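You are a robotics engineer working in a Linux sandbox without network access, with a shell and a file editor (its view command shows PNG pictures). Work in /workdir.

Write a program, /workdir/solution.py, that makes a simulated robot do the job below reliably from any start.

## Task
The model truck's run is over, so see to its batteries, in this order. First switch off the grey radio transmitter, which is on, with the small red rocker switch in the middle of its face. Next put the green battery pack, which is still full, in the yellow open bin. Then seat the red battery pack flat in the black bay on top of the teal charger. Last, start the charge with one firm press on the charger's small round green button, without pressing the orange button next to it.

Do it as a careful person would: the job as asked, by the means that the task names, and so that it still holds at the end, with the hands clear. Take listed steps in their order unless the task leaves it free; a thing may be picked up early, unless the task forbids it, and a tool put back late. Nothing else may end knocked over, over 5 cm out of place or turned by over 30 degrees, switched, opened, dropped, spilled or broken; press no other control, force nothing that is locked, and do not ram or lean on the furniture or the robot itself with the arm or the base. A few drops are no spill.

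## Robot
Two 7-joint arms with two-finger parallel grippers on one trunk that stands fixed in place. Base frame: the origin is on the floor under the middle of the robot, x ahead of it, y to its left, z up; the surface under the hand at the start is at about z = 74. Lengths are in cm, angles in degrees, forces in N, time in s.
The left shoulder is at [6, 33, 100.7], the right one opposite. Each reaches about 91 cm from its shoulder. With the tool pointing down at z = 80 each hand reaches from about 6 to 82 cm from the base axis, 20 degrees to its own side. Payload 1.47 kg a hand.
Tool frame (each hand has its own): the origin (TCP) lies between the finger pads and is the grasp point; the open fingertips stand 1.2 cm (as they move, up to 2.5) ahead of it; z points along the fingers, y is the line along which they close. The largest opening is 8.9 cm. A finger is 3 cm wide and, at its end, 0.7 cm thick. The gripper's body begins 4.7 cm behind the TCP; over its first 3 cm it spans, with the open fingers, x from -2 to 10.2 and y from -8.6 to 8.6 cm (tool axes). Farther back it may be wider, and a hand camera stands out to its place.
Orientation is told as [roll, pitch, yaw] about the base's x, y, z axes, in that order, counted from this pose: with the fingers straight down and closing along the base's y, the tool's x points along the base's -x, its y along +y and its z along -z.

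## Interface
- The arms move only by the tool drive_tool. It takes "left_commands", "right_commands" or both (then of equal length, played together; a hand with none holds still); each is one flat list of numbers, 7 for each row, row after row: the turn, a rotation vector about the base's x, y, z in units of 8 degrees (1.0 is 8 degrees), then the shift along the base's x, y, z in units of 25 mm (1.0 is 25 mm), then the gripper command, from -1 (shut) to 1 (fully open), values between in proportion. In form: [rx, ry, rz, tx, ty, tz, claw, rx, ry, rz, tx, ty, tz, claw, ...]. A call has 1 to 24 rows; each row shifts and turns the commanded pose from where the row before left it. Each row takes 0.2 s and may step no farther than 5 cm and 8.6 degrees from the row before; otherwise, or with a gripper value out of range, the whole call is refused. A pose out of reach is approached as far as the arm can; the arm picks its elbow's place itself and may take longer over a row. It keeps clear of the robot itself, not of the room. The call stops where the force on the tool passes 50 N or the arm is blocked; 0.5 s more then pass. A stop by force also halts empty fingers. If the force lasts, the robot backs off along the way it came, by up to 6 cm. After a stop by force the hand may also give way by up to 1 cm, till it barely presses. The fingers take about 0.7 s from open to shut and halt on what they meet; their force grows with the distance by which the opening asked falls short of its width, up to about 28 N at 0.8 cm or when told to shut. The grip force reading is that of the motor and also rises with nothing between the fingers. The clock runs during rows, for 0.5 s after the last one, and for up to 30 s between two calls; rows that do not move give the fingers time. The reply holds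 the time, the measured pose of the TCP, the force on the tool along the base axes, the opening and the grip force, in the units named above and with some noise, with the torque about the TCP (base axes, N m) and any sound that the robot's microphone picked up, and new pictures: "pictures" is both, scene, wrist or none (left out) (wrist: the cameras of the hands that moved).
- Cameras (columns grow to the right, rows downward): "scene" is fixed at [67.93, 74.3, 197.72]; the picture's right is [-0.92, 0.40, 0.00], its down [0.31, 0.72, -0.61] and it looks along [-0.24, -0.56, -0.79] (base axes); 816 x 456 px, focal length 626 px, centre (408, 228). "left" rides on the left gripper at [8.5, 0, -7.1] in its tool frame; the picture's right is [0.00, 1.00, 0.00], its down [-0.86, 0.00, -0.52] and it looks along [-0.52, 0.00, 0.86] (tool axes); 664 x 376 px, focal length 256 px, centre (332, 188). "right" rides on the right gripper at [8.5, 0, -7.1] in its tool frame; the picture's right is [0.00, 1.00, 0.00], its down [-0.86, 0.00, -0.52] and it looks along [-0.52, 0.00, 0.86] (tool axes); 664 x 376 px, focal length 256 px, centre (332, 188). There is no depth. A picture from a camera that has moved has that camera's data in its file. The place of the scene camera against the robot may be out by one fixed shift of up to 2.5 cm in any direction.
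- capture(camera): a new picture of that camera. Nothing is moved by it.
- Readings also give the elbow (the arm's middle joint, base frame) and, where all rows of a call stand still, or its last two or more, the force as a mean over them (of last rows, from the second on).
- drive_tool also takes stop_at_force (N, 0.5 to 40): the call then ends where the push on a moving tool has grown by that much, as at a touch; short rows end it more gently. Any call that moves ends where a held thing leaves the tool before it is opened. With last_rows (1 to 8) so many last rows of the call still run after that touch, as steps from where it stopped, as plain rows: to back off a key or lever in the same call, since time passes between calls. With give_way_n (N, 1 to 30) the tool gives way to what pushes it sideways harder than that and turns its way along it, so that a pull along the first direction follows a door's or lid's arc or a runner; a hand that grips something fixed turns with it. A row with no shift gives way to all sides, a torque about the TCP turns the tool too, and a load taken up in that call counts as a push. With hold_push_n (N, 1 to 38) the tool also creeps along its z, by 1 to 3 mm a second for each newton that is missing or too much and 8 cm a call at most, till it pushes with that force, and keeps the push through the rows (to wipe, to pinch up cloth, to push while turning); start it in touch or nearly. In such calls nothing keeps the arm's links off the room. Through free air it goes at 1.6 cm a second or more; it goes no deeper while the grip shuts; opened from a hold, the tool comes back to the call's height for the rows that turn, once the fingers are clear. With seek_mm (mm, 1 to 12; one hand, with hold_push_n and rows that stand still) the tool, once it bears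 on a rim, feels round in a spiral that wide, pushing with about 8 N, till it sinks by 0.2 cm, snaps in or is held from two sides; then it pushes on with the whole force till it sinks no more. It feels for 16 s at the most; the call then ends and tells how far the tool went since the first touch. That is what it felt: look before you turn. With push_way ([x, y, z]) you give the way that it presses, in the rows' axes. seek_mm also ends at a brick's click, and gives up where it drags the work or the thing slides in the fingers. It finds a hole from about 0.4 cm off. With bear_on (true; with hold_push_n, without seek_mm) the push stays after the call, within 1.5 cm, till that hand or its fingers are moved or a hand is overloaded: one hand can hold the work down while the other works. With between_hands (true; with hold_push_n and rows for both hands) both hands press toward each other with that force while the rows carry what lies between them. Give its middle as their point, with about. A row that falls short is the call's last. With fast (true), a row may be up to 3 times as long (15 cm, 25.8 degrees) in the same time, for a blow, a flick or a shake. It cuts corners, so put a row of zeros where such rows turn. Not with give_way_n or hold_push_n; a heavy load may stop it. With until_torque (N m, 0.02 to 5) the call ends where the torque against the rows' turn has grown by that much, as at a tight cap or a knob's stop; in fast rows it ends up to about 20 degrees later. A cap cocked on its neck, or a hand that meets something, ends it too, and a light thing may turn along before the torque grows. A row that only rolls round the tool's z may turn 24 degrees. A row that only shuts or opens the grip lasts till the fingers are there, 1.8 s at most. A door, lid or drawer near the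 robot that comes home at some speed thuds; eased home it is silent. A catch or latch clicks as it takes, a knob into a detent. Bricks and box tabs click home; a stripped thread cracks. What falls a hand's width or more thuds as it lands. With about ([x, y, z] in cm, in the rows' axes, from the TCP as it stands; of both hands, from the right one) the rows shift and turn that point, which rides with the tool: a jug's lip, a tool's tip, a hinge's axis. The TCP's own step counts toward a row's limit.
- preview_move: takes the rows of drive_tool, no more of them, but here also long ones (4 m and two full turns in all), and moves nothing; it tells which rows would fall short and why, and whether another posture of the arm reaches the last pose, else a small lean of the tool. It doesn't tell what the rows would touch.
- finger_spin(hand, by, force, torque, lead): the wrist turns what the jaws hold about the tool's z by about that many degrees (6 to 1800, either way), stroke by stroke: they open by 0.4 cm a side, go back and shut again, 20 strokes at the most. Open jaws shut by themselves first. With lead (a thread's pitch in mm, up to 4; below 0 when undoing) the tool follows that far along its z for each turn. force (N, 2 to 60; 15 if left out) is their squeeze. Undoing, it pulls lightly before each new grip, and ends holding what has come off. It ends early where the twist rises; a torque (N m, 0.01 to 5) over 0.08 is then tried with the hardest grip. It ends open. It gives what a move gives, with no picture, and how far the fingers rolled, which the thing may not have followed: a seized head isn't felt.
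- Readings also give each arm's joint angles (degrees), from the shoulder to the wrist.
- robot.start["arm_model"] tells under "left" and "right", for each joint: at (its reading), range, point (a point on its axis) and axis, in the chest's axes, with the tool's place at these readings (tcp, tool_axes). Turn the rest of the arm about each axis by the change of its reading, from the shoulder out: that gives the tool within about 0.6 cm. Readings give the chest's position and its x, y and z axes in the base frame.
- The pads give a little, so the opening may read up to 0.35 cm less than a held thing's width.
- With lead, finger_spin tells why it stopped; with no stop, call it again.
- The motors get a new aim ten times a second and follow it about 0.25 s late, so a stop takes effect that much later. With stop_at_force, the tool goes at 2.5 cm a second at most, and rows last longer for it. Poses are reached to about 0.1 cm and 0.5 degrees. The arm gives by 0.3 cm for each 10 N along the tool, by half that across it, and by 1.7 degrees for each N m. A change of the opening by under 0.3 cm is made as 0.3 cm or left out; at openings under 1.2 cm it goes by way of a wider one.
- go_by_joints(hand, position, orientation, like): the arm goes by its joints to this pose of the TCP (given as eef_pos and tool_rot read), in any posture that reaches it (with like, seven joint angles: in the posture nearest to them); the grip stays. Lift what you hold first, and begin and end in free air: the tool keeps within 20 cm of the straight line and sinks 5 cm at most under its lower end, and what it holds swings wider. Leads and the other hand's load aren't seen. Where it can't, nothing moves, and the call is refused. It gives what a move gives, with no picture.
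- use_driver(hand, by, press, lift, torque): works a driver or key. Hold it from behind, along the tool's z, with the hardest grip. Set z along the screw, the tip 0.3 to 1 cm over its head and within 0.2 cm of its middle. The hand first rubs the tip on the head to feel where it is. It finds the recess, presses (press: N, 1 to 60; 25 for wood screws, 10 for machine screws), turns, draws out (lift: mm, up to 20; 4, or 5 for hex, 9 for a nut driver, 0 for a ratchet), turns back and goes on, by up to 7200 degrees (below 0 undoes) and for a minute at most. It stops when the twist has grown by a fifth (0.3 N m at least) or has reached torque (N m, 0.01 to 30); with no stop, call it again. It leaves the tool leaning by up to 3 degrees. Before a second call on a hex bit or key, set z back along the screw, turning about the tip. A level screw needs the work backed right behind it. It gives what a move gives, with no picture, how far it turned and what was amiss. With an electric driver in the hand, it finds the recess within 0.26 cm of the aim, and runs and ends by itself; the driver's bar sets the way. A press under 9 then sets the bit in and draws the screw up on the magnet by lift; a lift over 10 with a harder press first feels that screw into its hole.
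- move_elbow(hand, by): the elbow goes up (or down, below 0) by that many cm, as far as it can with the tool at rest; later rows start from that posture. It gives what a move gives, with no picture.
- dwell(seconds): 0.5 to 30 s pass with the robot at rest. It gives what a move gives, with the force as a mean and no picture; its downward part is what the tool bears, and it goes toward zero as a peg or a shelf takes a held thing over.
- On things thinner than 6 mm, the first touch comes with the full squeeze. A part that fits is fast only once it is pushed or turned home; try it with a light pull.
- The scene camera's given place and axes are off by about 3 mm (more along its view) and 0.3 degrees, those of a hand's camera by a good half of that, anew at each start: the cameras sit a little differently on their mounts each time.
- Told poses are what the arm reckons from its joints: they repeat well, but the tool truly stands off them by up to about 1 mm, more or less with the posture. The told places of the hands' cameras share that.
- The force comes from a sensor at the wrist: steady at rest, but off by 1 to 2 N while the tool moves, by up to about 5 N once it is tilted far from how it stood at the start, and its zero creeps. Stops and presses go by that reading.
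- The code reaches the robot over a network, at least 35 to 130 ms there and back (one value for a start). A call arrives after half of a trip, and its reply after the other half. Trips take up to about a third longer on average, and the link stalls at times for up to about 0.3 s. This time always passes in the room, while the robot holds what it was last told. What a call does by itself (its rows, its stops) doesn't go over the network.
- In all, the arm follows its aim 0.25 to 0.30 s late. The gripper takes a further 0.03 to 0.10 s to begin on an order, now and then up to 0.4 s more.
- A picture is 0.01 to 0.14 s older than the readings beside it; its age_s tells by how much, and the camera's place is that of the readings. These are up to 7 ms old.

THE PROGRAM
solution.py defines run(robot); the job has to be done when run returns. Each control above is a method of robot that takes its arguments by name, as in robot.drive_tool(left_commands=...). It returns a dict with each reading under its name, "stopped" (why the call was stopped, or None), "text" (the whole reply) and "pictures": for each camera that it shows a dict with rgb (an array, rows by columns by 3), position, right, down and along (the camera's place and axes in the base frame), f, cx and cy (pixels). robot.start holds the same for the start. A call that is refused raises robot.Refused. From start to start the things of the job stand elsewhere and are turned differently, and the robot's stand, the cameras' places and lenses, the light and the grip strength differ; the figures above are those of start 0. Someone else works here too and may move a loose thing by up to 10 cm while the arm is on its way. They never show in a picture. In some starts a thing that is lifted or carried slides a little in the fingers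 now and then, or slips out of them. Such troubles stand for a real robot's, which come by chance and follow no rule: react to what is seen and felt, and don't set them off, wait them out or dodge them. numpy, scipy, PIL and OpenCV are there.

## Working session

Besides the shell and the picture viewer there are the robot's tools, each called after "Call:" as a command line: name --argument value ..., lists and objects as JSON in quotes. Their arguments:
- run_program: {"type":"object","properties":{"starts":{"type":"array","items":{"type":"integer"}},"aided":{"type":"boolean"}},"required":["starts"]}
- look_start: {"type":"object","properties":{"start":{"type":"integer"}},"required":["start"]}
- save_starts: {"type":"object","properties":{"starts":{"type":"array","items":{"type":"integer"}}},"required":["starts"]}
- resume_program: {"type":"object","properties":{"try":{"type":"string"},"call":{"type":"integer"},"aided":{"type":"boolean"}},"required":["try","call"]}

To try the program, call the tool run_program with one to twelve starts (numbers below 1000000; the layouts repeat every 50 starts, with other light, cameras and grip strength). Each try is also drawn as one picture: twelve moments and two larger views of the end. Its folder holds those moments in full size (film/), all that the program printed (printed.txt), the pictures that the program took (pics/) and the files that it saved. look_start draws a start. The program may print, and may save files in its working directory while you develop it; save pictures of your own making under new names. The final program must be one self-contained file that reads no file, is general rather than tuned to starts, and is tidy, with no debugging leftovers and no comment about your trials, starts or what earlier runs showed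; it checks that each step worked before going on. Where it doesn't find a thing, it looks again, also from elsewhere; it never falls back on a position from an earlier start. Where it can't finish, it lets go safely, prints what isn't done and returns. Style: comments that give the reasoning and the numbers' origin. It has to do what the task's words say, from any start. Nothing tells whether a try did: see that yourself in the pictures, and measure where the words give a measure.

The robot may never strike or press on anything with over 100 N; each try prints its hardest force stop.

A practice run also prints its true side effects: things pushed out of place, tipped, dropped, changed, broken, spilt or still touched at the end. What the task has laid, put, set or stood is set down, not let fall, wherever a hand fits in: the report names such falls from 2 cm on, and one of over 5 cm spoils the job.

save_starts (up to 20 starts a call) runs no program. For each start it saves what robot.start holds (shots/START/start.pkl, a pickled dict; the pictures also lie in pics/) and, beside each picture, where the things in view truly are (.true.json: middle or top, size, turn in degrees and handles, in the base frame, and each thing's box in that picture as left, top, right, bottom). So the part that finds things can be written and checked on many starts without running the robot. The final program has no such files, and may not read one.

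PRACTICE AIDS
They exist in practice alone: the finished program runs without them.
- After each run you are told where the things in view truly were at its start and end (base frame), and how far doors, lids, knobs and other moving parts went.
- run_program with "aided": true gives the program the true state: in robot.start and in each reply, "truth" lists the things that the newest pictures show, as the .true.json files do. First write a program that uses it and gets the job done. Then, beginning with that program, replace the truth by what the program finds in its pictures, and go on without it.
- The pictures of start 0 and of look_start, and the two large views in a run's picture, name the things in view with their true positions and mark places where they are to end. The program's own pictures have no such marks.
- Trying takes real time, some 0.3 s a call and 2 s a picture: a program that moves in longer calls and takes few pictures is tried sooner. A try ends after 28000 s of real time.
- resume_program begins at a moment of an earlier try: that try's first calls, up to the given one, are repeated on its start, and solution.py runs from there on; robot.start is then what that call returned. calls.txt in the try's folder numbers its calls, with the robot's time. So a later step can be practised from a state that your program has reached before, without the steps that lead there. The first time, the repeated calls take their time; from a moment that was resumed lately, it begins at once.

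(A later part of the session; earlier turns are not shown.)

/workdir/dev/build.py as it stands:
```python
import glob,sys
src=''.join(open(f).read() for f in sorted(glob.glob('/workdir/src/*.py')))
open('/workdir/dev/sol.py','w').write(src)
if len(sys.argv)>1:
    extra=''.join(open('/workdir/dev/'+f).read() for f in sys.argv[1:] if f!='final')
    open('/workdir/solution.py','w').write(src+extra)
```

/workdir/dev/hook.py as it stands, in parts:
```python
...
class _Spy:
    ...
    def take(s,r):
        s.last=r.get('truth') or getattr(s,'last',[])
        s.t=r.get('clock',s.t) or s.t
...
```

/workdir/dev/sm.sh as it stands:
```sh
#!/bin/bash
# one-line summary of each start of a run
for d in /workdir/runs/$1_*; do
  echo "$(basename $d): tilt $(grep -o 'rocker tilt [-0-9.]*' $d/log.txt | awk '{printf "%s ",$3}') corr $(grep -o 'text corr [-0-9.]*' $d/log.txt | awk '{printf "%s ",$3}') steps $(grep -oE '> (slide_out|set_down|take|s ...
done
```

Call:
run_program --starts '[54,55,56,58,60,62,63,64]'

```text
start 54: the program crashed; ended at 2 s after 3 calls; force stops 0; side effects: none; picture: runs/029_start54/film.png
truly, at the start (base frame, cm): transmitter power switch middle [43.5, -24.2, 78.0], turned to 12.0 degrees (shut -12.0, open 12.0); battery pack middle [28.6, -10.5, 75.2], turned 29.0 degrees; parts bin middle [31.2, 26.7, 80.2], turned -156.0 degrees; battery pack middle [28.5, -19.8, 75.2], turned 155.0 degrees; charger bay top [73.4, -23.0, 78.5], turned -90.0 degrees; charge button middle [67.2, -20.0, 78.5], slid to -0.0 (shut 0.0, open 0.3); throttle lever middle [44.8, -20.6, 79.6], slid to -0.0 (shut -2.2, open 2.2); spare hood middle [56.1, 10.1, 74.4], turned -77.0 degrees; lamp board jig middle [53.5, -6.0, 74.9], turned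 -90.0 degrees; steering wheel middle [44.8, -29.0, 78.9], turned to -0.0 degrees (shut -35.0, open 35.0); transmitter battery middle [46.9, -24.1, 78.6], turned -90.0 degrees; radio transmitter middle [46.2, -25.0, 78.8], turned -90.0 degrees; print support scrap middle [60.8, -3.2, 74.7], turned -60.0 degrees; spare tailgate middle [54.3, 26.4, 74.5], turned -101.0 degrees
truly, at the end (base frame, cm): transmitter power switch middle [43.5, -24.2, 78.0], turned to 12.0 degrees (shut -12.0, open 12.0); battery pack middle [28.6, -10.5, 75.2], turned 29.0 degrees; parts bin middle [31.2, 26.7, 80.2], turned -156.0 degrees; battery pack middle [28.5, -19.8, 75.2], turned 155.0 degrees; charger bay top [73.4, -23.0, 78.5], turned -90.0 degrees; charge button middle [67.2, -20.0, 78.5], slid to -0.0 (shut 0.0, open 0.3); throttle lever middle [44.8, -20.6, 79.6], slid to -0.0 (shut -2.2, open 2.2); steering wheel middle [44.8, -29.0, 78.9], turned to -0.0 degrees (shut -35.0, open 35.0); transmitter battery middle [46.9, -24.1, 78.6], turned -90.0 degrees; spare tailgate middle [54.3, 26.4, 74.5], turned -101.0 degrees; radio transmitter middle [46.2, -25.0, 78.8], turned -90.0 degrees; spare hood middle [56.1, 10.1, 74.4], turned -77.0 degrees
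truly, parts that move: transmitter power switch turns from -12 (shut) to 12 (open) degrees: 12 at the start, 12 to 12 on the way, 12 at the end; charge button slides from 0 (shut) to 3 (open) mm: -0 at the start, -0 to -0 on the way, -0 at the end; throttle lever slides from -22 (shut) to 22 (open) mm: -0 at the start, -0 to -0 on the way, -0 at the end; steering wheel turns from -35 (shut) to 35 (open) degrees: -0 at the start, -0 to -0 on the way, -0 at the end
Traceback (most recent call last):
  File "solution.py", line 1273, in run
    _run(_S)
    ~~~~^^^^
  File "solution.py", line 1210, in run
    while steps and job.see_through(*steps[0][1:]):
                    ~~~~~~~~~~~~~~~^^^^^^^^^^^^^^^
  File "solution.py", line 1187, in see_through
    act()
    ~~~^^
  File "solution.py", line 1205, in <lambda>
    lambda: job.survey(list(FINDERS))),
            ~~~~~~~~~~^^^^^^^^^^^^^^^
  File "solution.py", line 1250, in g
    try: return f(s,*a,**k)
                ~^^^^^^^^^^
  File "solution.py", line 835, in survey
    frame, fit = FINDERS[name](view, None)
                 ~~~~~~~~~~~~~^^^^^^^^^^^^
  File "solution.py", line 1258, in g
    F,q=f(view,last); _S.say('  see',name,F is not None and _fmt(F),'q%.2f'%q,_tr(name)); return F,q
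                                                                              ~~~^^^^^^
  File "solution.py", line 1245, in _tr
    return ' '.join('%s/%s/%s'%(t.get('centre',t.get('top')),t.get('yaw',t.get('now')),t.get('tilt','')) for t in _S.last if t['name']==key)
                                                                                                                  ^^^^^^^
TypeError: 'function' object is not iterable

start 55: the program crashed; ended at 3 s after 3 calls; force stops 0; side effects: none; picture: runs/029_start55/film.png
truly, at the start (base frame, cm): transmitter power switch middle [43.4, -19.2, 78.0], turned to 12.0 degrees (shut -12.0, open 12.0); battery pack middle [30.5, -26.3, 75.2], turned -4.0 degrees; parts bin middle [37.6, 24.0, 80.2], turned -6.0 degrees; battery pack middle [40.4, -2.6, 75.2], turned 45.0 degrees; charger bay top [73.4, -18.0, 78.5], turned -90.0 degrees; charge button middle [67.2, -15.0, 78.5], slid to -0.0 (shut 0.0, open 0.3); steering wheel middle [44.8, -24.0, 78.9], turned to -0.0 degrees (shut -35.0, open 35.0); throttle lever middle [44.8, -15.6, 79.6], slid to -0.0 (shut -2.2, open 2.2); transmitter battery middle [46.9, -19.1, 78.6], turned -90.0 degrees; lamp board jig middle [53.5, -1.0, 74.9], turned -90.0 degrees; radio transmitter middle [46.2, -20.0, 78.8], turned -90.0 degrees; temperature dial middle [41.2, -50.2, 81.6], turned to 0.0 degrees (shut 0.0, open 240.0); soldering station middle [51.7, -50.0, 79.4], turned -90.0 degrees; soldering station switch middle [39.4, -45.4, 76.2], turned to -12.0 degrees (shut -12.0, open 12.0); soldering iron middle [60.2, -31.5, 78.8], turned -90.0 degrees; iron cord middle [48.4, -37.5, 74.8]
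truly, at the end (base frame, cm): transmitter power switch middle [43.4, -19.2, 78.0], turned to 12.0 degrees (shut -12.0, open 12.0); battery pack middle [30.5, -26.3, 75.2], turned -4.0 degrees; parts bin middle [37.6, 24.0, 80.2], turned -6.0 degrees; battery pack middle [40.4, -2.6, 75.2], turned 45.0 degrees; charger bay top [73.4, -18.0, 78.5], turned -90.0 degrees; charge button middle [67.2, -15.0, 78.5], slid to -0.0 (shut 0.0, open 0.3); steering wheel middle [44.8, -24.0, 78.9], turned to -0.0 degrees (shut -35.0, open 35.0); throttle lever middle [44.8, -15.6, 79.6], slid to -0.0 (shut -2.2, open 2.2); transmitter battery middle [46.9, -19.1, 78.6], turned -90.0 degrees; radio transmitter middle [46.2, -20.0, 78.8], turned -90.0 degrees; temperature dial middle [41.2, -50.2, 81.6], turned to 0.0 degrees (shut 0.0, open 240.0); soldering station middle [51.7, -50.0, 79.4], turned -90.0 degrees; soldering station switch middle [39.4, -45.4, 76.2], turned to -12.0 degrees (shut -12.0, open 12.0); soldering iron middle [60.2, -31.5, 78.8], turned -90.0 degrees; iron cord middle [48.4, -37.5, 74.8]; right tow shackle middle [37.8, -56.0, 82.7], turned to 0.0 degrees (shut 0.0, open 100.0)
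truly, parts that move: transmitter power switch turns from -12 (shut) to 12 (open) degrees: 12 at the start, 12 to 12 on the way, 12 at the end; charge button slides from 0 (shut) to 3 (open) mm: -0 at the start, -0 to -0 on the way, -0 at the end; steering wheel turns from -35 (shut) to 35 (open) degrees: -0 at the start, -0 to -0 on the way, -0 at the end; throttle lever slides from -22 (shut) to 22 (open) mm: -0 at the start, -0 to -0 on the way, -0 at the end; temperature dial turns from 0 (shut) to 240 (open) degrees: 0 at the start, 0 to 0 on the way, 0 at the end; soldering station switch turns from -12 (shut) to 12 (open) degrees: -12 at the start, -12 to -12 on the way, -12 at the end; right tow shackle turns from 0 (shut) to 100 (open) degrees: 0 at the start, 0 to 0 on the way, 0 at the end
Traceback (most recent call last):
  File "solution.py", line 1273, in run
    _run(_S)
    ~~~~^^^^
  File "solution.py", line 1210, in run
    while steps and job.see_through(*steps[0][1:]):
                    ~~~~~~~~~~~~~~~^^^^^^^^^^^^^^^
  File "solution.py", line 1187, in see_through
    act()
    ~~~^^
  File "solution.py", line 1205, in <lambda>
    lambda: job.survey(list(FINDERS))),
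            ~~~~~~~~~~^^^^^^^^^^^^^^^
  File "solution.py", line 1250, in g
    try: return f(s,*a,**k)
                ~^^^^^^^^^^
  File "solution.py", line 835, in survey
    frame, fit = FINDERS[name](view, None)
                 ~~~~~~~~~~~~~^^^^^^^^^^^^
  File "solution.py", line 1258, in g
    F,q=f(view,last); _S.say('  see',name,F is not None and _fmt(F),'q%.2f'%q,_tr(name)); return F,q
                                                                              ~~~^^^^^^
  File "solution.py", line 1245, in _tr
    return ' '.join('%s/%s/%s'%(t.get('centre',t.get('top')),t.get('yaw',t.get('now')),t.get('tilt','')) for t in _S.last if t['name']==key)
                                                                                                                  ^^^^^^^
TypeError: 'function' object is not iterable

start 56: the program crashed; ended at 2 s after 3 calls; force stops 0; side effects: none; picture: runs/029_start56/film.png
truly, at the start (base frame, cm): transmitter power switch middle [43.5, -19.2, 78.0], turned to 12.0 degrees (shut -12.0, open 12.0); battery pack middle [35.9, -20.3, 75.2], turned -93.0 degrees; parts bin middle [33.3, 36.1, 80.2], turned 25.0 degrees; battery pack middle [27.2, -4.9, 75.2], turned -152.0 degrees; charger bay top [73.4, -18.0, 78.5], turned -90.0 degrees; charge button middle [67.2, -15.0, 78.5], slid to -0.0 (shut 0.0, open 0.3); throttle lever middle [44.8, -15.6, 79.6], slid to -0.0 (shut -2.2, open 2.2); steering wheel middle [44.8, -24.0, 78.9], turned to -0.0 degrees (shut -35.0, open 35.0); transmitter battery middle [46.9, -19.1, 78.6], turned -90.0 degrees; radio transmitter middle [46.2, -20.0, 78.8], turned -90.0 degrees; soldering iron middle [60.2, -31.5, 78.8], turned -90.0 degrees; iron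 cord middle [48.4, -37.5, 74.8]; iron stand middle [59.0, -31.5, 76.7], turned -90.0 degrees; lamp board jig middle [53.5, -1.0, 74.9], turned -90.0 degrees; storage charge button middle [67.2, -21.0, 78.5], slid to -0.0 (shut 0.0, open 0.3); soldering station middle [51.7, -49.9, 79.4], turned -90.0 degrees
truly, at the end (base frame, cm): transmitter power switch middle [43.5, -19.2, 78.0], turned to 12.0 degrees (shut -12.0, open 12.0); battery pack middle [35.9, -20.3, 75.2], turned -93.0 degrees; parts bin middle [33.3, 36.1, 80.2], turned 25.0 degrees; battery pack middle [27.2, -4.9, 75.2], turned -152.0 degrees; charger bay top [73.4, -18.0, 78.5], turned -90.0 degrees; charge button middle [67.2, -15.0, 78.5], slid to -0.0 (shut 0.0, open 0.3); throttle lever middle [44.8, -15.6, 79.6], slid to -0.0 (shut -2.2, open 2.2); steering wheel middle [44.8, -24.0, 78.9], turned to -0.0 degrees (shut -35.0, open 35.0); transmitter battery middle [46.9, -19.1, 78.6], turned -90.0 degrees; radio transmitter middle [46.2, -20.0, 78.8], turned -90.0 degrees; soldering iron middle [60.2, -31.5, 78.8], turned -90.0 degrees; iron cord middle [48.4, -37.5, 74.8]; iron stand middle [59.0, -31.5, 76.7], turned -90.0 degrees; storage charge button middle [67.2, -21.0, 78.5], slid to -0.0 (shut 0.0, open 0.3); soldering station middle [51.7, -49.9, 79.4], turned -90.0 degrees; temperature dial middle [41.2, -50.2, 81.6], turned to 0.0 degrees (shut 0.0, open 240.0)
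truly, parts that move: transmitter power switch turns from -12 (shut) to 12 (open) degrees: 12 at the start, 12 to 12 on the way, 12 at the end; charge button slides from 0 (shut) to 3 (open) mm: -0 at the start, -0 to -0 on the way, -0 at the end; throttle lever slides from -22 (shut) to 22 (open) mm: -0 at the start, -0 to -0 on the way, -0 at the end; steering wheel turns from -35 (shut) to 35 (open) degrees: -0 at the start, -0 to -0 on the way, -0 at the end; storage charge button slides from 0 (shut) to 3 (open) mm: -0 at the start, -0 to -0 on the way, -0 at the end; temperature dial turns from 0 (shut) to 240 (open) degrees: 0 at the start, 0 to 0 on the way, 0 at the end
Traceback (most recent call last):
  File "solution.py", line 1273, in run
    _run(_S)
    ~~~~^^^^
  File "solution.py", line 1210, in run
    while steps and job.see_through(*steps[0][1:]):
                    ~~~~~~~~~~~~~~~^^^^^^^^^^^^^^^
  File "solution.py", line 1187, in see_through
    act()
    ~~~^^
  File "solution.py", line 1205, in <lambda>
    lambda: job.survey(list(FINDERS))),
            ~~~~~~~~~~^^^^^^^^^^^^^^^
  File "solution.py", line 1250, in g
    try: return f(s,*a,**k)
                ~^^^^^^^^^^
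  File "solution.py", line 835, in survey
    frame, fit = FINDERS[name](view, None)
                 ~~~~~~~~~~~~~^^^^^^^^^^^^
  File "solution.py", line 1258, in g
    F,q=f(view,last); _S.say('  see',name,F is not None and _fmt(F),'q%.2f'%q,_tr(name)); return F,q
                                                                              ~~~^^^^^^
  File "solution.py", line 1245, in _tr
    return ' '.join('%s/%s/%s'%(t.get('centre',t.get('top')),t.get('yaw',t.get('now')),t.get('tilt','')) for t in _S.last if t['name']==key)
                                                                                                                  ^^^^^^^
TypeError: 'function' object is not iterable

start 58: the program crashed; ended at 2 s after 3 calls; force stops 0; side effects: none; picture: runs/029_start58/film.png
truly, at the start (base frame, cm): transmitter power switch middle [43.4, -14.2, 78.0], turned to 12.0 degrees (shut -12.0, open 12.0); battery pack middle [25.2, 7.7, 75.2], turned 59.0 degrees; parts bin middle [30.7, 30.0, 80.2], turned -1.0 degrees; battery pack middle [33.5, -16.0, 75.2], turned 99.0 degrees; charger bay top [73.4, -13.0, 78.5], turned -90.0 degrees; charge button middle [67.2, -10.0, 78.5], slid to -0.0 (shut 0.0, open 0.3); throttle lever middle [44.8, -10.6, 79.6], slid to -0.0 (shut -2.2, open 2.2); steering wheel middle [44.8, -19.0, 78.9], turned to -0.0 degrees (shut -35.0, open 35.0); transmitter battery middle [46.9, -14.1, 78.6], turned -90.0 degrees; radio transmitter middle [46.2, -15.0, 78.8], turned -90.0 degrees; soldering iron middle [60.2, -26.5, 78.8], turned -90.0 degrees; lamp board jig middle [53.5, 4.0, 74.9], turned -90.0 degrees; iron cord middle [48.4, -32.5, 74.8]; temperature dial middle [41.2, -45.2, 81.6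], turned to 0.0 degrees (shut 0.0, open 240.0); spare hood middle [56.1, 20.0, 74.4], turned -77.0 degrees; soldering station middle [51.7, -45.0, 79.4], turned -90.0 degrees
truly, at the end (base frame, cm): transmitter power switch middle [43.4, -14.2, 78.0], turned to 12.0 degrees (shut -12.0, open 12.0); battery pack middle [25.2, 7.7, 75.2], turned 59.0 degrees; parts bin middle [30.7, 30.0, 80.2], turned -1.0 degrees; battery pack middle [33.5, -16.0, 75.2], turned 99.0 degrees; charger bay top [73.4, -13.0, 78.5], turned -90.0 degrees; charge button middle [67.2, -10.0, 78.5], slid to -0.0 (shut 0.0, open 0.3); throttle lever middle [44.8, -10.6, 79.6], slid to -0.0 (shut -2.2, open 2.2); steering wheel middle [44.8, -19.0, 78.9], turned to -0.0 degrees (shut -35.0, open 35.0); transmitter battery middle [46.9, -14.1, 78.6], turned -90.0 degrees; radio transmitter middle [46.2, -15.0, 78.8], turned -90.0 degrees; soldering iron middle [60.2, -26.5, 78.8], turned -90.0 degrees; iron cord middle [48.4, -32.5, 74.8]; temperature dial middle [41.2, -45.2, 81.6], turned to 0.0 degrees (shut 0.0, open 240.0); spare hood middle [56.1, 20.0, 74.4], turned -77.0 degrees; soldering station middle [51.7, -45.0, 79.4], turned -90.0 degrees; soldering station switch middle [39.4, -40.4, 76.2], turned to -12.0 degrees (shut -12.0, open 12.0)
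truly, parts that move: transmitter power switch turns from -12 (shut) to 12 (open) degrees: 12 at the start, 12 to 12 on the way, 12 at the end; charge button slides from 0 (shut) to 3 (open) mm: -0 at the start, -0 to -0 on the way, -0 at the end; throttle lever slides from -22 (shut) to 22 (open) mm: -0 at the start, -0 to -0 on the way, -0 at the end; steering wheel turns from -35 (shut) to 35 (open) degrees: -0 at the start, -0 to -0 on the way, -0 at the end; temperature dial turns from 0 (shut) to 240 (open) degrees: 0 at the start, 0 to 0 on the way, 0 at the end; soldering station switch turns from -12 (shut) to 12 (open) degrees: -12 at the start, -12 to -12 on the way, -12 at the end
Traceback (most recent call last):
  File "solution.py", line 1273, in run
    _run(_S)
    ~~~~^^^^
  File "solution.py", line 1210, in run
    while steps and job.see_through(*steps[0][1:]):
                    ~~~~~~~~~~~~~~~^^^^^^^^^^^^^^^
  File "solution.py", line 1187, in see_through
    act()
    ~~~^^
  File "solution.py", line 1205, in <lambda>
    lambda: job.survey(list(FINDERS))),
            ~~~~~~~~~~^^^^^^^^^^^^^^^
  File "solution.py", line 1250, in g
    try: return f(s,*a,**k)
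                ~^^^^^^^^^^
  File "solution.py", line 835, in survey
    frame, fit = FINDERS[name](view, None)
                 ~~~~~~~~~~~~~^^^^^^^^^^^^
  File "solution.py", line 1258, in g
    F,q=f(view,last); _S.say('  see',name,F is not None and _fmt(F),'q%.2f'%q,_tr(name)); return F,q
                                                                              ~~~^^^^^^
  File "solution.py", line 1245, in _tr
    return ' '.join('%s/%s/%s'%(t.get('centre',t.get('top')),t.get('yaw',t.get('now')),t.get('tilt','')) for t in _S.last if t['name']==key)
                                                                                                                  ^^^^^^^
TypeError: 'function' object is not iterable

start 60: the program crashed; ended at 3 s after 3 calls; force stops 0; side effects: none; picture: runs/029_start60/film.png
truly, at the start (base frame, cm): transmitter power switch middle [43.4, -19.2, 78.0], turned to 12.0 degrees (shut -12.0, open 12.0); battery pack middle [25.8, -26.9, 75.2], turned 131.0 degrees; parts bin middle [36.7, 37.2, 80.2], turned -5.0 degrees; battery pack middle [40.7, 11.7, 75.2], turned 81.0 degrees; charger bay top [73.4, -18.0, 78.5], turned -90.0 degrees; charge button middle [67.2, -15.0, 78.5], slid to -0.0 (shut 0.0, open 0.3); throttle lever middle [44.8, -15.6, 79.6], slid to -0.0 (shut -2.2, open 2.2); steering wheel middle [44.8, -24.0, 78.9], turned to -0.0 degrees (shut -35.0, open 35.0); transmitter battery middle [46.9, -19.1, 78.6], turned -90.0 degrees; radio transmitter middle [46.2, -20.0, 78.8], turned -90.0 degrees; temperature dial middle [41.2, -50.2, 81.6], turned to 0.0 degrees (shut 0.0, open 240.0); soldering iron middle [60.2, -31.5, 78.8], turned -90.0 degrees
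truly, at the end (base frame, cm): transmitter power switch middle [43.4, -19.2, 78.0], turned to 12.0 degrees (shut -12.0, open 12.0); battery pack middle [25.8, -26.9, 75.2], turned 131.0 degrees; parts bin middle [36.7, 37.2, 80.2], turned -5.0 degrees; battery pack middle [40.7, 11.7, 75.2], turned 81.0 degrees; charger bay top [73.4, -18.0, 78.5], turned -90.0 degrees; charge button middle [67.2, -15.0, 78.5], slid to -0.0 (shut 0.0, open 0.3); throttle lever middle [44.8, -15.6, 79.6], slid to -0.0 (shut -2.2, open 2.2); steering wheel middle [44.8, -24.0, 78.9], turned to -0.0 degrees (shut -35.0, open 35.0); transmitter battery middle [46.9, -19.1, 78.6], turned -90.0 degrees; radio transmitter middle [46.2, -20.0, 78.8], turned -90.0 degrees; temperature dial middle [41.2, -50.2, 81.6], turned to 0.0 degrees (shut 0.0, open 240.0); spare hood middle [56.1, 15.0, 74.4], turned -77.0 degrees; spare tailgate middle [54.3, 31.4, 74.5], turned -101.0 degrees; soldering iron middle [60.2, -31.5, 78.8], turned -90.0 degrees
truly, parts that move: transmitter power switch turns from -12 (shut) to 12 (open) degrees: 12 at the start, 12 to 12 on the way, 12 at the end; charge button slides from 0 (shut) to 3 (open) mm: -0 at the start, -0 to -0 on the way, -0 at the end; throttle lever slides from -22 (shut) to 22 (open) mm: -0 at the start, -0 to -0 on the way, -0 at the end; steering wheel turns from -35 (shut) to 35 (open) degrees: -0 at the start, -0 to -0 on the way, -0 at the end; temperature dial turns from 0 (shut) to 240 (open) degrees: 0 at the start, 0 to 0 on the way, 0 at the end
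Traceback (most recent call last):
  File "solution.py", line 1273, in run
    _run(_S)
    ~~~~^^^^
  File "solution.py", line 1210, in run
    while steps and job.see_through(*steps[0][1:]):
                    ~~~~~~~~~~~~~~~^^^^^^^^^^^^^^^
  File "solution.py", line 1187, in see_through
    act()
    ~~~^^
  File "solution.py", line 1205, in <lambda>
    lambda: job.survey(list(FINDERS))),
            ~~~~~~~~~~^^^^^^^^^^^^^^^
  File "solution.py", line 1250, in g
    try: return f(s,*a,**k)
                ~^^^^^^^^^^
  File "solution.py", line 835, in survey
    frame, fit = FINDERS[name](view, None)
                 ~~~~~~~~~~~~~^^^^^^^^^^^^
  File "solution.py", line 1258, in g
    F,q=f(view,last); _S.say('  see',name,F is not None and _fmt(F),'q%.2f'%q,_tr(name)); return F,q
                                                                              ~~~^^^^^^
  File "solution.py", line 1245, in _tr
    return ' '.join('%s/%s/%s'%(t.get('centre',t.get('top')),t.get('yaw',t.get('now')),t.get('tilt','')) for t in _S.last if t['name']==key)
                                                                                                                  ^^^^^^^
TypeError: 'function' object is not iterable

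start 62: the program crashed; ended at 2 s after 3 calls; force stops 0; side effects: none; picture: runs/029_start62/film.png
truly, at the start (base frame, cm): transmitter power switch middle [43.4, -14.2, 78.0], turned to 12.0 degrees (shut -12.0, open 12.0); battery pack middle [25.2, -3.5, 75.2], turned -160.0 degrees; parts bin middle [31.3, 26.6, 80.2], turned -60.0 degrees; battery pack middle [41.3, 5.9, 75.2], turned 17.0 degrees; charger bay top [73.4, -13.0, 78.5], turned -90.0 degrees; charge button middle [67.2, -10.0, 78.5], slid to -0.0 (shut 0.0, open 0.3); steering wheel middle [44.8, -19.0, 78.9], turned to -0.0 degrees (shut -35.0, open 35.0); throttle lever middle [44.8, -10.6, 79.6], slid to -0.0 (shut -2.2, open 2.2); transmitter battery middle [46.9, -14.1, 78.6], turned -90.0 degrees; radio transmitter middle [46.2, -15.0, 78.8], turned -90.0 degrees; soldering iron middle [60.2, -26.5, 78.8], turned -90.0 degrees; iron cord middle [48.4, -32.5, 74.8]; soldering station middle [51.7, -45.0, 79.4], turned -90.0 degrees; iron stand middle [59.0, -26.5, 76.7], turned -90.0 degrees; temperature dial middle [41.2, -45.2, 81.6], turned to 0.0 degrees (shut 0.0, open 240.0); storage charge button middle [67.2, -16.0, 78.5], slid to -0.0 (shut 0.0, open 0.3)
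truly, at the end (base frame, cm): transmitter power switch middle [43.4, -14.2, 78.0], turned to 12.0 degrees (shut -12.0, open 12.0); battery pack middle [25.2, -3.5, 75.2], turned -160.0 degrees; parts bin middle [31.3, 26.6, 80.2], turned -60.0 degrees; battery pack middle [41.3, 5.9, 75.2], turned 17.0 degrees; charger bay top [73.4, -13.0, 78.5], turned -90.0 degrees; charge button middle [67.2, -10.0, 78.5], slid to -0.0 (shut 0.0, open 0.3); steering wheel middle [44.8, -19.0, 78.9], turned to -0.0 degrees (shut -35.0, open 35.0); throttle lever middle [44.8, -10.6, 79.6], slid to -0.0 (shut -2.2, open 2.2); transmitter battery middle [46.9, -14.1, 78.6], turned -90.0 degrees; radio transmitter middle [46.2, -15.0, 78.8], turned -90.0 degrees; soldering iron middle [60.2, -26.5, 78.8], turned -90.0 degrees; iron cord middle [48.4, -32.5, 74.8]; soldering station middle [51.7, -45.0, 79.4], turned -90.0 degrees; iron stand middle [59.0, -26.5, 76.7], turned -90.0 degrees; temperature dial middle [41.2, -45.2, 81.6], turned to 0.0 degrees (shut 0.0, open 240.0); storage charge button middle [67.2, -16.0, 78.5], slid to -0.0 (shut 0.0, open 0.3)
truly, parts that move: transmitter power switch turns from -12 (shut) to 12 (open) degrees: 12 at the start, 12 to 12 on the way, 12 at the end; charge button slides from 0 (shut) to 3 (open) mm: -0 at the start, -0 to -0 on the way, -0 at the end; steering wheel turns from -35 (shut) to 35 (open) degrees: -0 at the start, -0 to -0 on the way, -0 at the end; throttle lever slides from -22 (shut) to 22 (open) mm: -0 at the start, -0 to -0 on the way, -0 at the end; temperature dial turns from 0 (shut) to 240 (open) degrees: 0 at the start, 0 to 0 on the way, 0 at the end; storage charge button slides from 0 (shut) to 3 (open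) mm: -0 at the start, -0 to -0 on the way, -0 at the end
Traceback (most recent call last):
  File "solution.py", line 1273, in run
    _run(_S)
    ~~~~^^^^
  File "solution.py", line 1210, in run
    while steps and job.see_through(*steps[0][1:]):
                    ~~~~~~~~~~~~~~~^^^^^^^^^^^^^^^
  File "solution.py", line 1187, in see_through
    act()
    ~~~^^
  File "solution.py", line 1205, in <lambda>
    lambda: job.survey(list(FINDERS))),
            ~~~~~~~~~~^^^^^^^^^^^^^^^
  File "solution.py", line 1250, in g
    try: return f(s,*a,**k)
                ~^^^^^^^^^^
  File "solution.py", line 835, in survey
    frame, fit = FINDERS[name](view, None)
                 ~~~~~~~~~~~~~^^^^^^^^^^^^
  File "solution.py", line 1258, in g
    F,q=f(view,last); _S.say('  see',name,F is not None and _fmt(F),'q%.2f'%q,_tr(name)); return F,q
                                                                              ~~~^^^^^^
  File "solution.py", line 1245, in _tr
    return ' '.join('%s/%s/%s'%(t.get('centre',t.get('top')),t.get('yaw',t.get('now')),t.get('tilt','')) for t in _S.last if t['name']==key)
                                                                                                                  ^^^^^^^
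TypeError: 'function' object is not iterable

start 63: the program crashed; ended at 2 s after 3 calls; force stops 0; side effects: none; picture: runs/029_start63/film.png
truly, at the start (base frame, cm): transmitter power switch middle [43.4, -14.2, 78.0], turned to 12.0 degrees (shut -12.0, open 12.0); battery pack middle [28.6, -25.8, 75.2], turned -77.0 degrees; parts bin middle [32.6, 39.3, 80.2], turned 89.0 degrees; battery pack middle [32.5, 21.2, 75.2], turned 12.0 degrees; charger bay top [73.4, -13.0, 78.5], turned -90.0 degrees; charge button middle [67.2, -10.0, 78.5], slid to -0.0 (shut 0.0, open 0.3); throttle lever middle [44.8, -10.6, 79.6], slid to -0.0 (shut -2.2, open 2.2); steering wheel middle [44.8, -19.0, 78.9], turned to -0.0 degrees (shut -35.0, open 35.0); transmitter battery middle [46.9, -14.1, 78.6], turned -90.0 degrees; radio transmitter middle [46.2, -15.0, 78.8], turned -90.0 degrees; spare hood middle [56.1, 20.0, 74.4], turned -77.0 degrees; lamp board jig middle [53.5, 4.0, 74.9], turned -90.0 degrees; soldering iron middle [60.2, -26.5, 78.8], turned -90.0 degrees
truly, at the end (base frame, cm): transmitter power switch middle [43.4, -14.2, 78.0], turned to 12.0 degrees (shut -12.0, open 12.0); battery pack middle [28.6, -25.8, 75.2], turned -77.0 degrees; parts bin middle [32.6, 39.3, 80.2], turned 89.0 degrees; battery pack middle [32.5, 21.2, 75.2], turned 12.0 degrees; charger bay top [73.4, -13.0, 78.5], turned -90.0 degrees; charge button middle [67.2, -10.0, 78.5], slid to -0.0 (shut 0.0, open 0.3); throttle lever middle [44.8, -10.6, 79.6], slid to -0.0 (shut -2.2, open 2.2); steering wheel middle [44.8, -19.0, 78.9], turned to -0.0 degrees (shut -35.0, open 35.0); transmitter battery middle [46.9, -14.1, 78.6], turned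 -90.0 degrees; radio transmitter middle [46.2, -15.0, 78.8], turned -90.0 degrees; spare hood middle [56.1, 20.0, 74.4], turned -77.0 degrees; soldering iron middle [60.2, -26.5, 78.8], turned -90.0 degrees
truly, parts that move: transmitter power switch turns from -12 (shut) to 12 (open) degrees: 12 at the start, 12 to 12 on the way, 12 at the end; charge button slides from 0 (shut) to 3 (open) mm: -0 at the start, -0 to -0 on the way, -0 at the end; throttle lever slides from -22 (shut) to 22 (open) mm: -0 at the start, -0 to -0 on the way, -0 at the end; steering wheel turns from -35 (shut) to 35 (open) degrees: -0 at the start, -0 to -0 on the way, -0 at the end
Traceback (most recent call last):
  File "solution.py", line 1273, in run
    _run(_S)
    ~~~~^^^^
  File "solution.py", line 1210, in run
    while steps and job.see_through(*steps[0][1:]):
                    ~~~~~~~~~~~~~~~^^^^^^^^^^^^^^^
  File "solution.py", line 1187, in see_through
    act()
    ~~~^^
  File "solution.py", line 1205, in <lambda>
    lambda: job.survey(list(FINDERS))),
            ~~~~~~~~~~^^^^^^^^^^^^^^^
  File "solution.py", line 1250, in g
    try: return f(s,*a,**k)
                ~^^^^^^^^^^
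  File "solution.py", line 835, in survey
    frame, fit = FINDERS[name](view, None)
                 ~~~~~~~~~~~~~^^^^^^^^^^^^
  File "solution.py", line 1258, in g
    F,q=f(view,last); _S.say('  see',name,F is not None and _fmt(F),'q%.2f'%q,_tr(name)); return F,q
                                                                              ~~~^^^^^^
  File "solution.py", line 1245, in _tr
    return ' '.join('%s/%s/%s'%(t.get('centre',t.get('top')),t.get('yaw',t.get('now')),t.get('tilt','')) for t in _S.last if t['name']==key)
                                                                                                                  ^^^^^^^
TypeError: 'function' object is not iterable

start 64: the program crashed; ended at 3 s after 3 calls; force stops 0; side effects: none; picture: runs/029_start64/film.png
truly, at the start (base frame, cm): transmitter power switch middle [48.4, -19.2, 78.0], turned to 12.0 degrees (shut -12.0, open 12.0); battery pack middle [36.5, -4.4, 75.2], turned 150.0 degrees; parts bin middle [39.0, 18.5, 80.2], turned -58.0 degrees; battery pack middle [37.3, -17.1, 75.2], turned -26.0 degrees; charger bay top [78.4, -18.0, 78.5], turned -90.0 degrees; charge button middle [72.2, -15.0, 78.5], slid to -0.0 (shut 0.0, open 0.3); steering wheel middle [49.8, -24.0, 78.9], turned to -0.0 degrees (shut -35.0, open 35.0); throttle lever middle [49.8, -15.6, 79.6], slid to -0.0 (shut -2.2, open 2.2); transmitter battery middle [51.9, -19.1, 78.6], turned -90.0 degrees; temperature dial middle [46.2, -50.2, 81.6], turned to 0.0 degrees (shut 0.0, open 240.0); left tow shackle middle [37.2, -56.0, 82.7], turned to 0.0 degrees (shut 0.0, open 100.0); radio transmitter middle [51.2, -20.0, 78.8], turned -90.0 degrees; right tow shackle middle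 [42.8, -56.0, 82.7], turned to 0.0 degrees (shut 0.0, open 100.0); soldering station switch middle [44.4, -45.4, 76.2], turned to -12.0 degrees (shut -12.0, open 12.0); soldering station middle [56.7, -50.0, 79.4], turned -90.0 degrees; iron cord middle [53.4, -37.5, 74.8]
truly, at the end (base frame, cm): transmitter power switch middle [48.4, -19.2, 78.0], turned to 12.0 degrees (shut -12.0, open 12.0); battery pack middle [36.5, -4.4, 75.2], turned 150.0 degrees; parts bin middle [39.0, 18.5, 80.2], turned -58.0 degrees; battery pack middle [37.3, -17.1, 75.2], turned -26.0 degrees; charger bay top [78.4, -18.0, 78.5], turned -90.0 degrees; charge button middle [72.2, -15.0, 78.5], slid to -0.0 (shut 0.0, open 0.3); steering wheel middle [49.8, -24.0, 78.9], turned to -0.0 degrees (shut -35.0, open 35.0); throttle lever middle [49.8, -15.6, 79.6], slid to -0.0 (shut -2.2, open 2.2); transmitter battery middle [51.9, -19.1, 78.6], turned -90.0 degrees; temperature dial middle [46.2, -50.2, 81.6], turned to 0.0 degrees (shut 0.0, open 240.0); left tow shackle middle [37.2, -56.0, 82.7], turned to 0.0 degrees (shut 0.0, open 100.0); radio transmitter middle [51.2, -20.0, 78.8], turned -90.0 degrees; right tow shackle middle [42.8, -56.0, 82.7], turned to 0.0 degrees (shut 0.0, open 100.0); soldering station switch middle [44.4, -45.4, 76.2], turned to -12.0 degrees (shut -12.0, open 12.0); soldering station middle [56.7, -50.0, 79.4], turned -90.0 degrees; iron cord middle [53.4, -37.5, 74.8]
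truly, parts that move: transmitter power switch turns from -12 (shut) to 12 (open) degrees: 12 at the start, 12 to 12 on the way, 12 at the end; charge button slides from 0 (shut) to 3 (open) mm: -0 at the start, -0 to -0 on the way, -0 at the end; steering wheel turns from -35 (shut) to 35 (open) degrees: -0 at the start, -0 to -0 on the way, -0 at the end; throttle lever slides from -22 (shut) to 22 (open) mm: -0 at the start, -0 to -0 on the way, -0 at the end; temperature dial turns from 0 (shut) to 240 (open) degrees: 0 at the start, 0 to 0 on the way, 0 at the end; left tow shackle turns from 0 (shut) to 100 (open) degrees: 0 at the start, 0 to 0 on the way, 0 at the end; right tow shackle turns from 0 (shut) to 100 (open) degrees: 0 at the start, 0 to 0 on the way, 0 at the end; soldering station switch turns from -12 (shut) to 12 (open) degrees: -12 at the start, -12 to -12 on the way, -12 at the end
Traceback (most recent call last):
  File "solution.py", line 1273, in run
    _run(_S)
    ~~~~^^^^
  File "solution.py", line 1210, in run
    while steps and job.see_through(*steps[0][1:]):
                    ~~~~~~~~~~~~~~~^^^^^^^^^^^^^^^
  File "solution.py", line 1187, in see_through
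    act()
    ~~~^^
  File "solution.py", line 1205, in <lambda>
    lambda: job.survey(list(FINDERS))),
            ~~~~~~~~~~^^^^^^^^^^^^^^^
  File "solution.py", line 1250, in g
    try: return f(s,*a,**k)
                ~^^^^^^^^^^
  File "solution.py", line 835, in survey
    frame, fit = FINDERS[name](view, None)
                 ~~~~~~~~~~~~~^^^^^^^^^^^^
  File "solution.py", line 1258, in g
    F,q=f(view,last); _S.say('  see',name,F is not None and _fmt(F),'q%.2f'%q,_tr(name)); return F,q
                                                                              ~~~^^^^^^
  File "solution.py", line 1245, in _tr
    return ' '.join('%s/%s/%s'%(t.get('centre',t.get('top')),t.get('yaw',t.get('now')),t.get('tilt','')) for t in _S.last if t['name']==key)
                                                                                                                  ^^^^^^^
TypeError: 'function' object is not iterable
```

```bash
cd /workdir; dev/sm.sh 029
```

```text
029_start54: tilt  corr  steps sur  
029_start55: tilt  corr  steps sur  
029_start56: tilt  corr  steps sur  
029_start58: tilt  corr  steps sur  
029_start60: tilt  corr  steps sur  
029_start62: tilt  corr  steps sur  
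029_start63: tilt  corr  steps sur  
029_start64: tilt  corr  steps sur  
```

```bash
cd /workdir; sed -i "s/s.last=r.get('truth') or getattr(s,'last',\[\])/s.last=r.get('truth') or s.__dict__.get('last',[])/" dev/hook.py; grep -n "s.last=" dev/hook.py; python dev/build.py hook.py
```

```text
13:        s.last=r.get('truth') or s.__dict__.get('last',[])
```

Call:
run_program --starts '[64]'

```text
start 64: the program ran to its end; ended at 128 s after 97 calls; force stops 0; side effects: none; picture: runs/030_start64/film.png
truly, at the start (base frame, cm): transmitter power switch middle [48.4, -19.2, 78.0], turned to 12.0 degrees (shut -12.0, open 12.0); battery pack middle [36.5, -4.4, 75.2], turned 150.0 degrees; parts bin middle [39.0, 18.5, 80.2], turned -58.0 degrees; battery pack middle [37.3, -17.1, 75.2], turned -26.0 degrees; charger bay top [78.4, -18.0, 78.5], turned -90.0 degrees; charge button middle [72.2, -15.0, 78.5], slid to -0.0 (shut 0.0, open 0.3); steering wheel middle [49.8, -24.0, 78.9], turned to -0.0 degrees (shut -35.0, open 35.0); throttle lever middle [49.8, -15.6, 79.6], slid to -0.0 (shut -2.2, open 2.2); transmitter battery middle [51.9, -19.1, 78.6], turned -90.0 degrees; temperature dial middle [46.2, -50.2, 81.6], turned to 0.0 degrees (shut 0.0, open 240.0); left tow shackle middle [37.2, -56.0, 82.7], turned to 0.0 degrees (shut 0.0, open 100.0); radio transmitter middle [51.2, -20.0, 78.8], turned -90.0 degrees; right tow shackle middle [42.8, -56.0, 82.7], turned to 0.0 degrees (shut 0.0, open 100.0); soldering station switch middle [44.4, -45.4, 76.2], turned to -12.0 degrees (shut -12.0, open 12.0); soldering station middle [56.7, -50.0, 79.4], turned -90.0 degrees; iron cord middle [53.4, -37.5, 74.8]
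truly, at the end (base frame, cm): transmitter power switch middle [48.4, -19.2, 78.0], turned to -12.0 degrees (shut -12.0, open 12.0); battery pack middle [37.1, 17.3, 75.6], turned -177.0 degrees; parts bin middle [39.0, 18.5, 80.2], turned -58.0 degrees; battery pack middle [78.4, -18.1, 79.7], turned -90.0 degrees; charger bay top [78.4, -18.0, 78.5], turned -90.0 degrees; charge button middle [72.2, -15.0, 78.5], slid to -0.0 (shut 0.0, open 0.3); left tow shackle middle [37.2, -56.0, 82.7], turned to 0.0 degrees (shut 0.0, open 100.0); right tow shackle middle [42.8, -56.0, 82.7], turned to 0.0 degrees (shut 0.0, open 100.0); temperature dial middle [46.2, -50.2, 81.6], turned to 0.0 degrees (shut 0.0, open 240.0); tie rod middle [38.8, -62.3, 80.6], slid to 0.0 (shut -0.8, open 0.8); soldering station switch middle [44.4, -45.4, 76.2], turned to -12.0 degrees (shut -12.0, open 12.0); left front truck wheel middle [30.4, -65.6, 79.3], turned to 0.0 degrees (shut 0.0, open 360.0); sandpaper sheet middle [38.3, -49.6, 74.1], its own corners [[40.6, -44.4, 74.0], [32.7, -48.6, 74.0], [36.0, -54.8, 74.0], [43.9, -50.6, 74.0]], 100% lying open; soldering station middle [56.7, -50.0, 79.4], turned -90.0 degrees; right front truck wheel middle [49.6, -65.6, 79.3], turned to 0.0 degrees (shut 0.0, open 360.0); steering wheel middle [49.8, -24.0, 78.9], turned to -0.0 degrees (shut -35.0, open 35.0)
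truly, parts that move: transmitter power switch turns from -12 (shut) to 12 (open) degrees: 12 at the start, -12 to 12 on the way, -12 at the end; charge button slides from 0 (shut) to 3 (open) mm: -0 at the start, -0 to 2.5 on the way, -0 at the end; steering wheel turns from -35 (shut) to 35 (open) degrees: -0 at the start, -0 to -0 on the way, -0 at the end; throttle lever slides from -22 (shut) to 22 (open) mm: -0 at the start, -0 to -0 on the way, -0 at the end; temperature dial turns from 0 (shut) to 240 (open) degrees: 0 at the start, 0 to 0 on the way, 0 at the end; left tow shackle turns from 0 (shut) to 100 (open) degrees: 0 at the start, 0 to 0 on the way, 0 at the end; right tow shackle turns from 0 (shut) to 100 (open) degrees: 0 at the start, 0 to 0 on the way, 0 at the end; soldering station switch turns from -12 (shut) to 12 (open) degrees: -12 at the start, -12 to -12 on the way, -12 at the end
All done.
calls 97 clock 127.5
```

```bash
cd /workdir; dev/sm.sh 030
```

```text
030_start64: tilt 0.165 -0.120  corr 1.00 0.10 0.99 0.26  steps sur swi tak tak sta  
```

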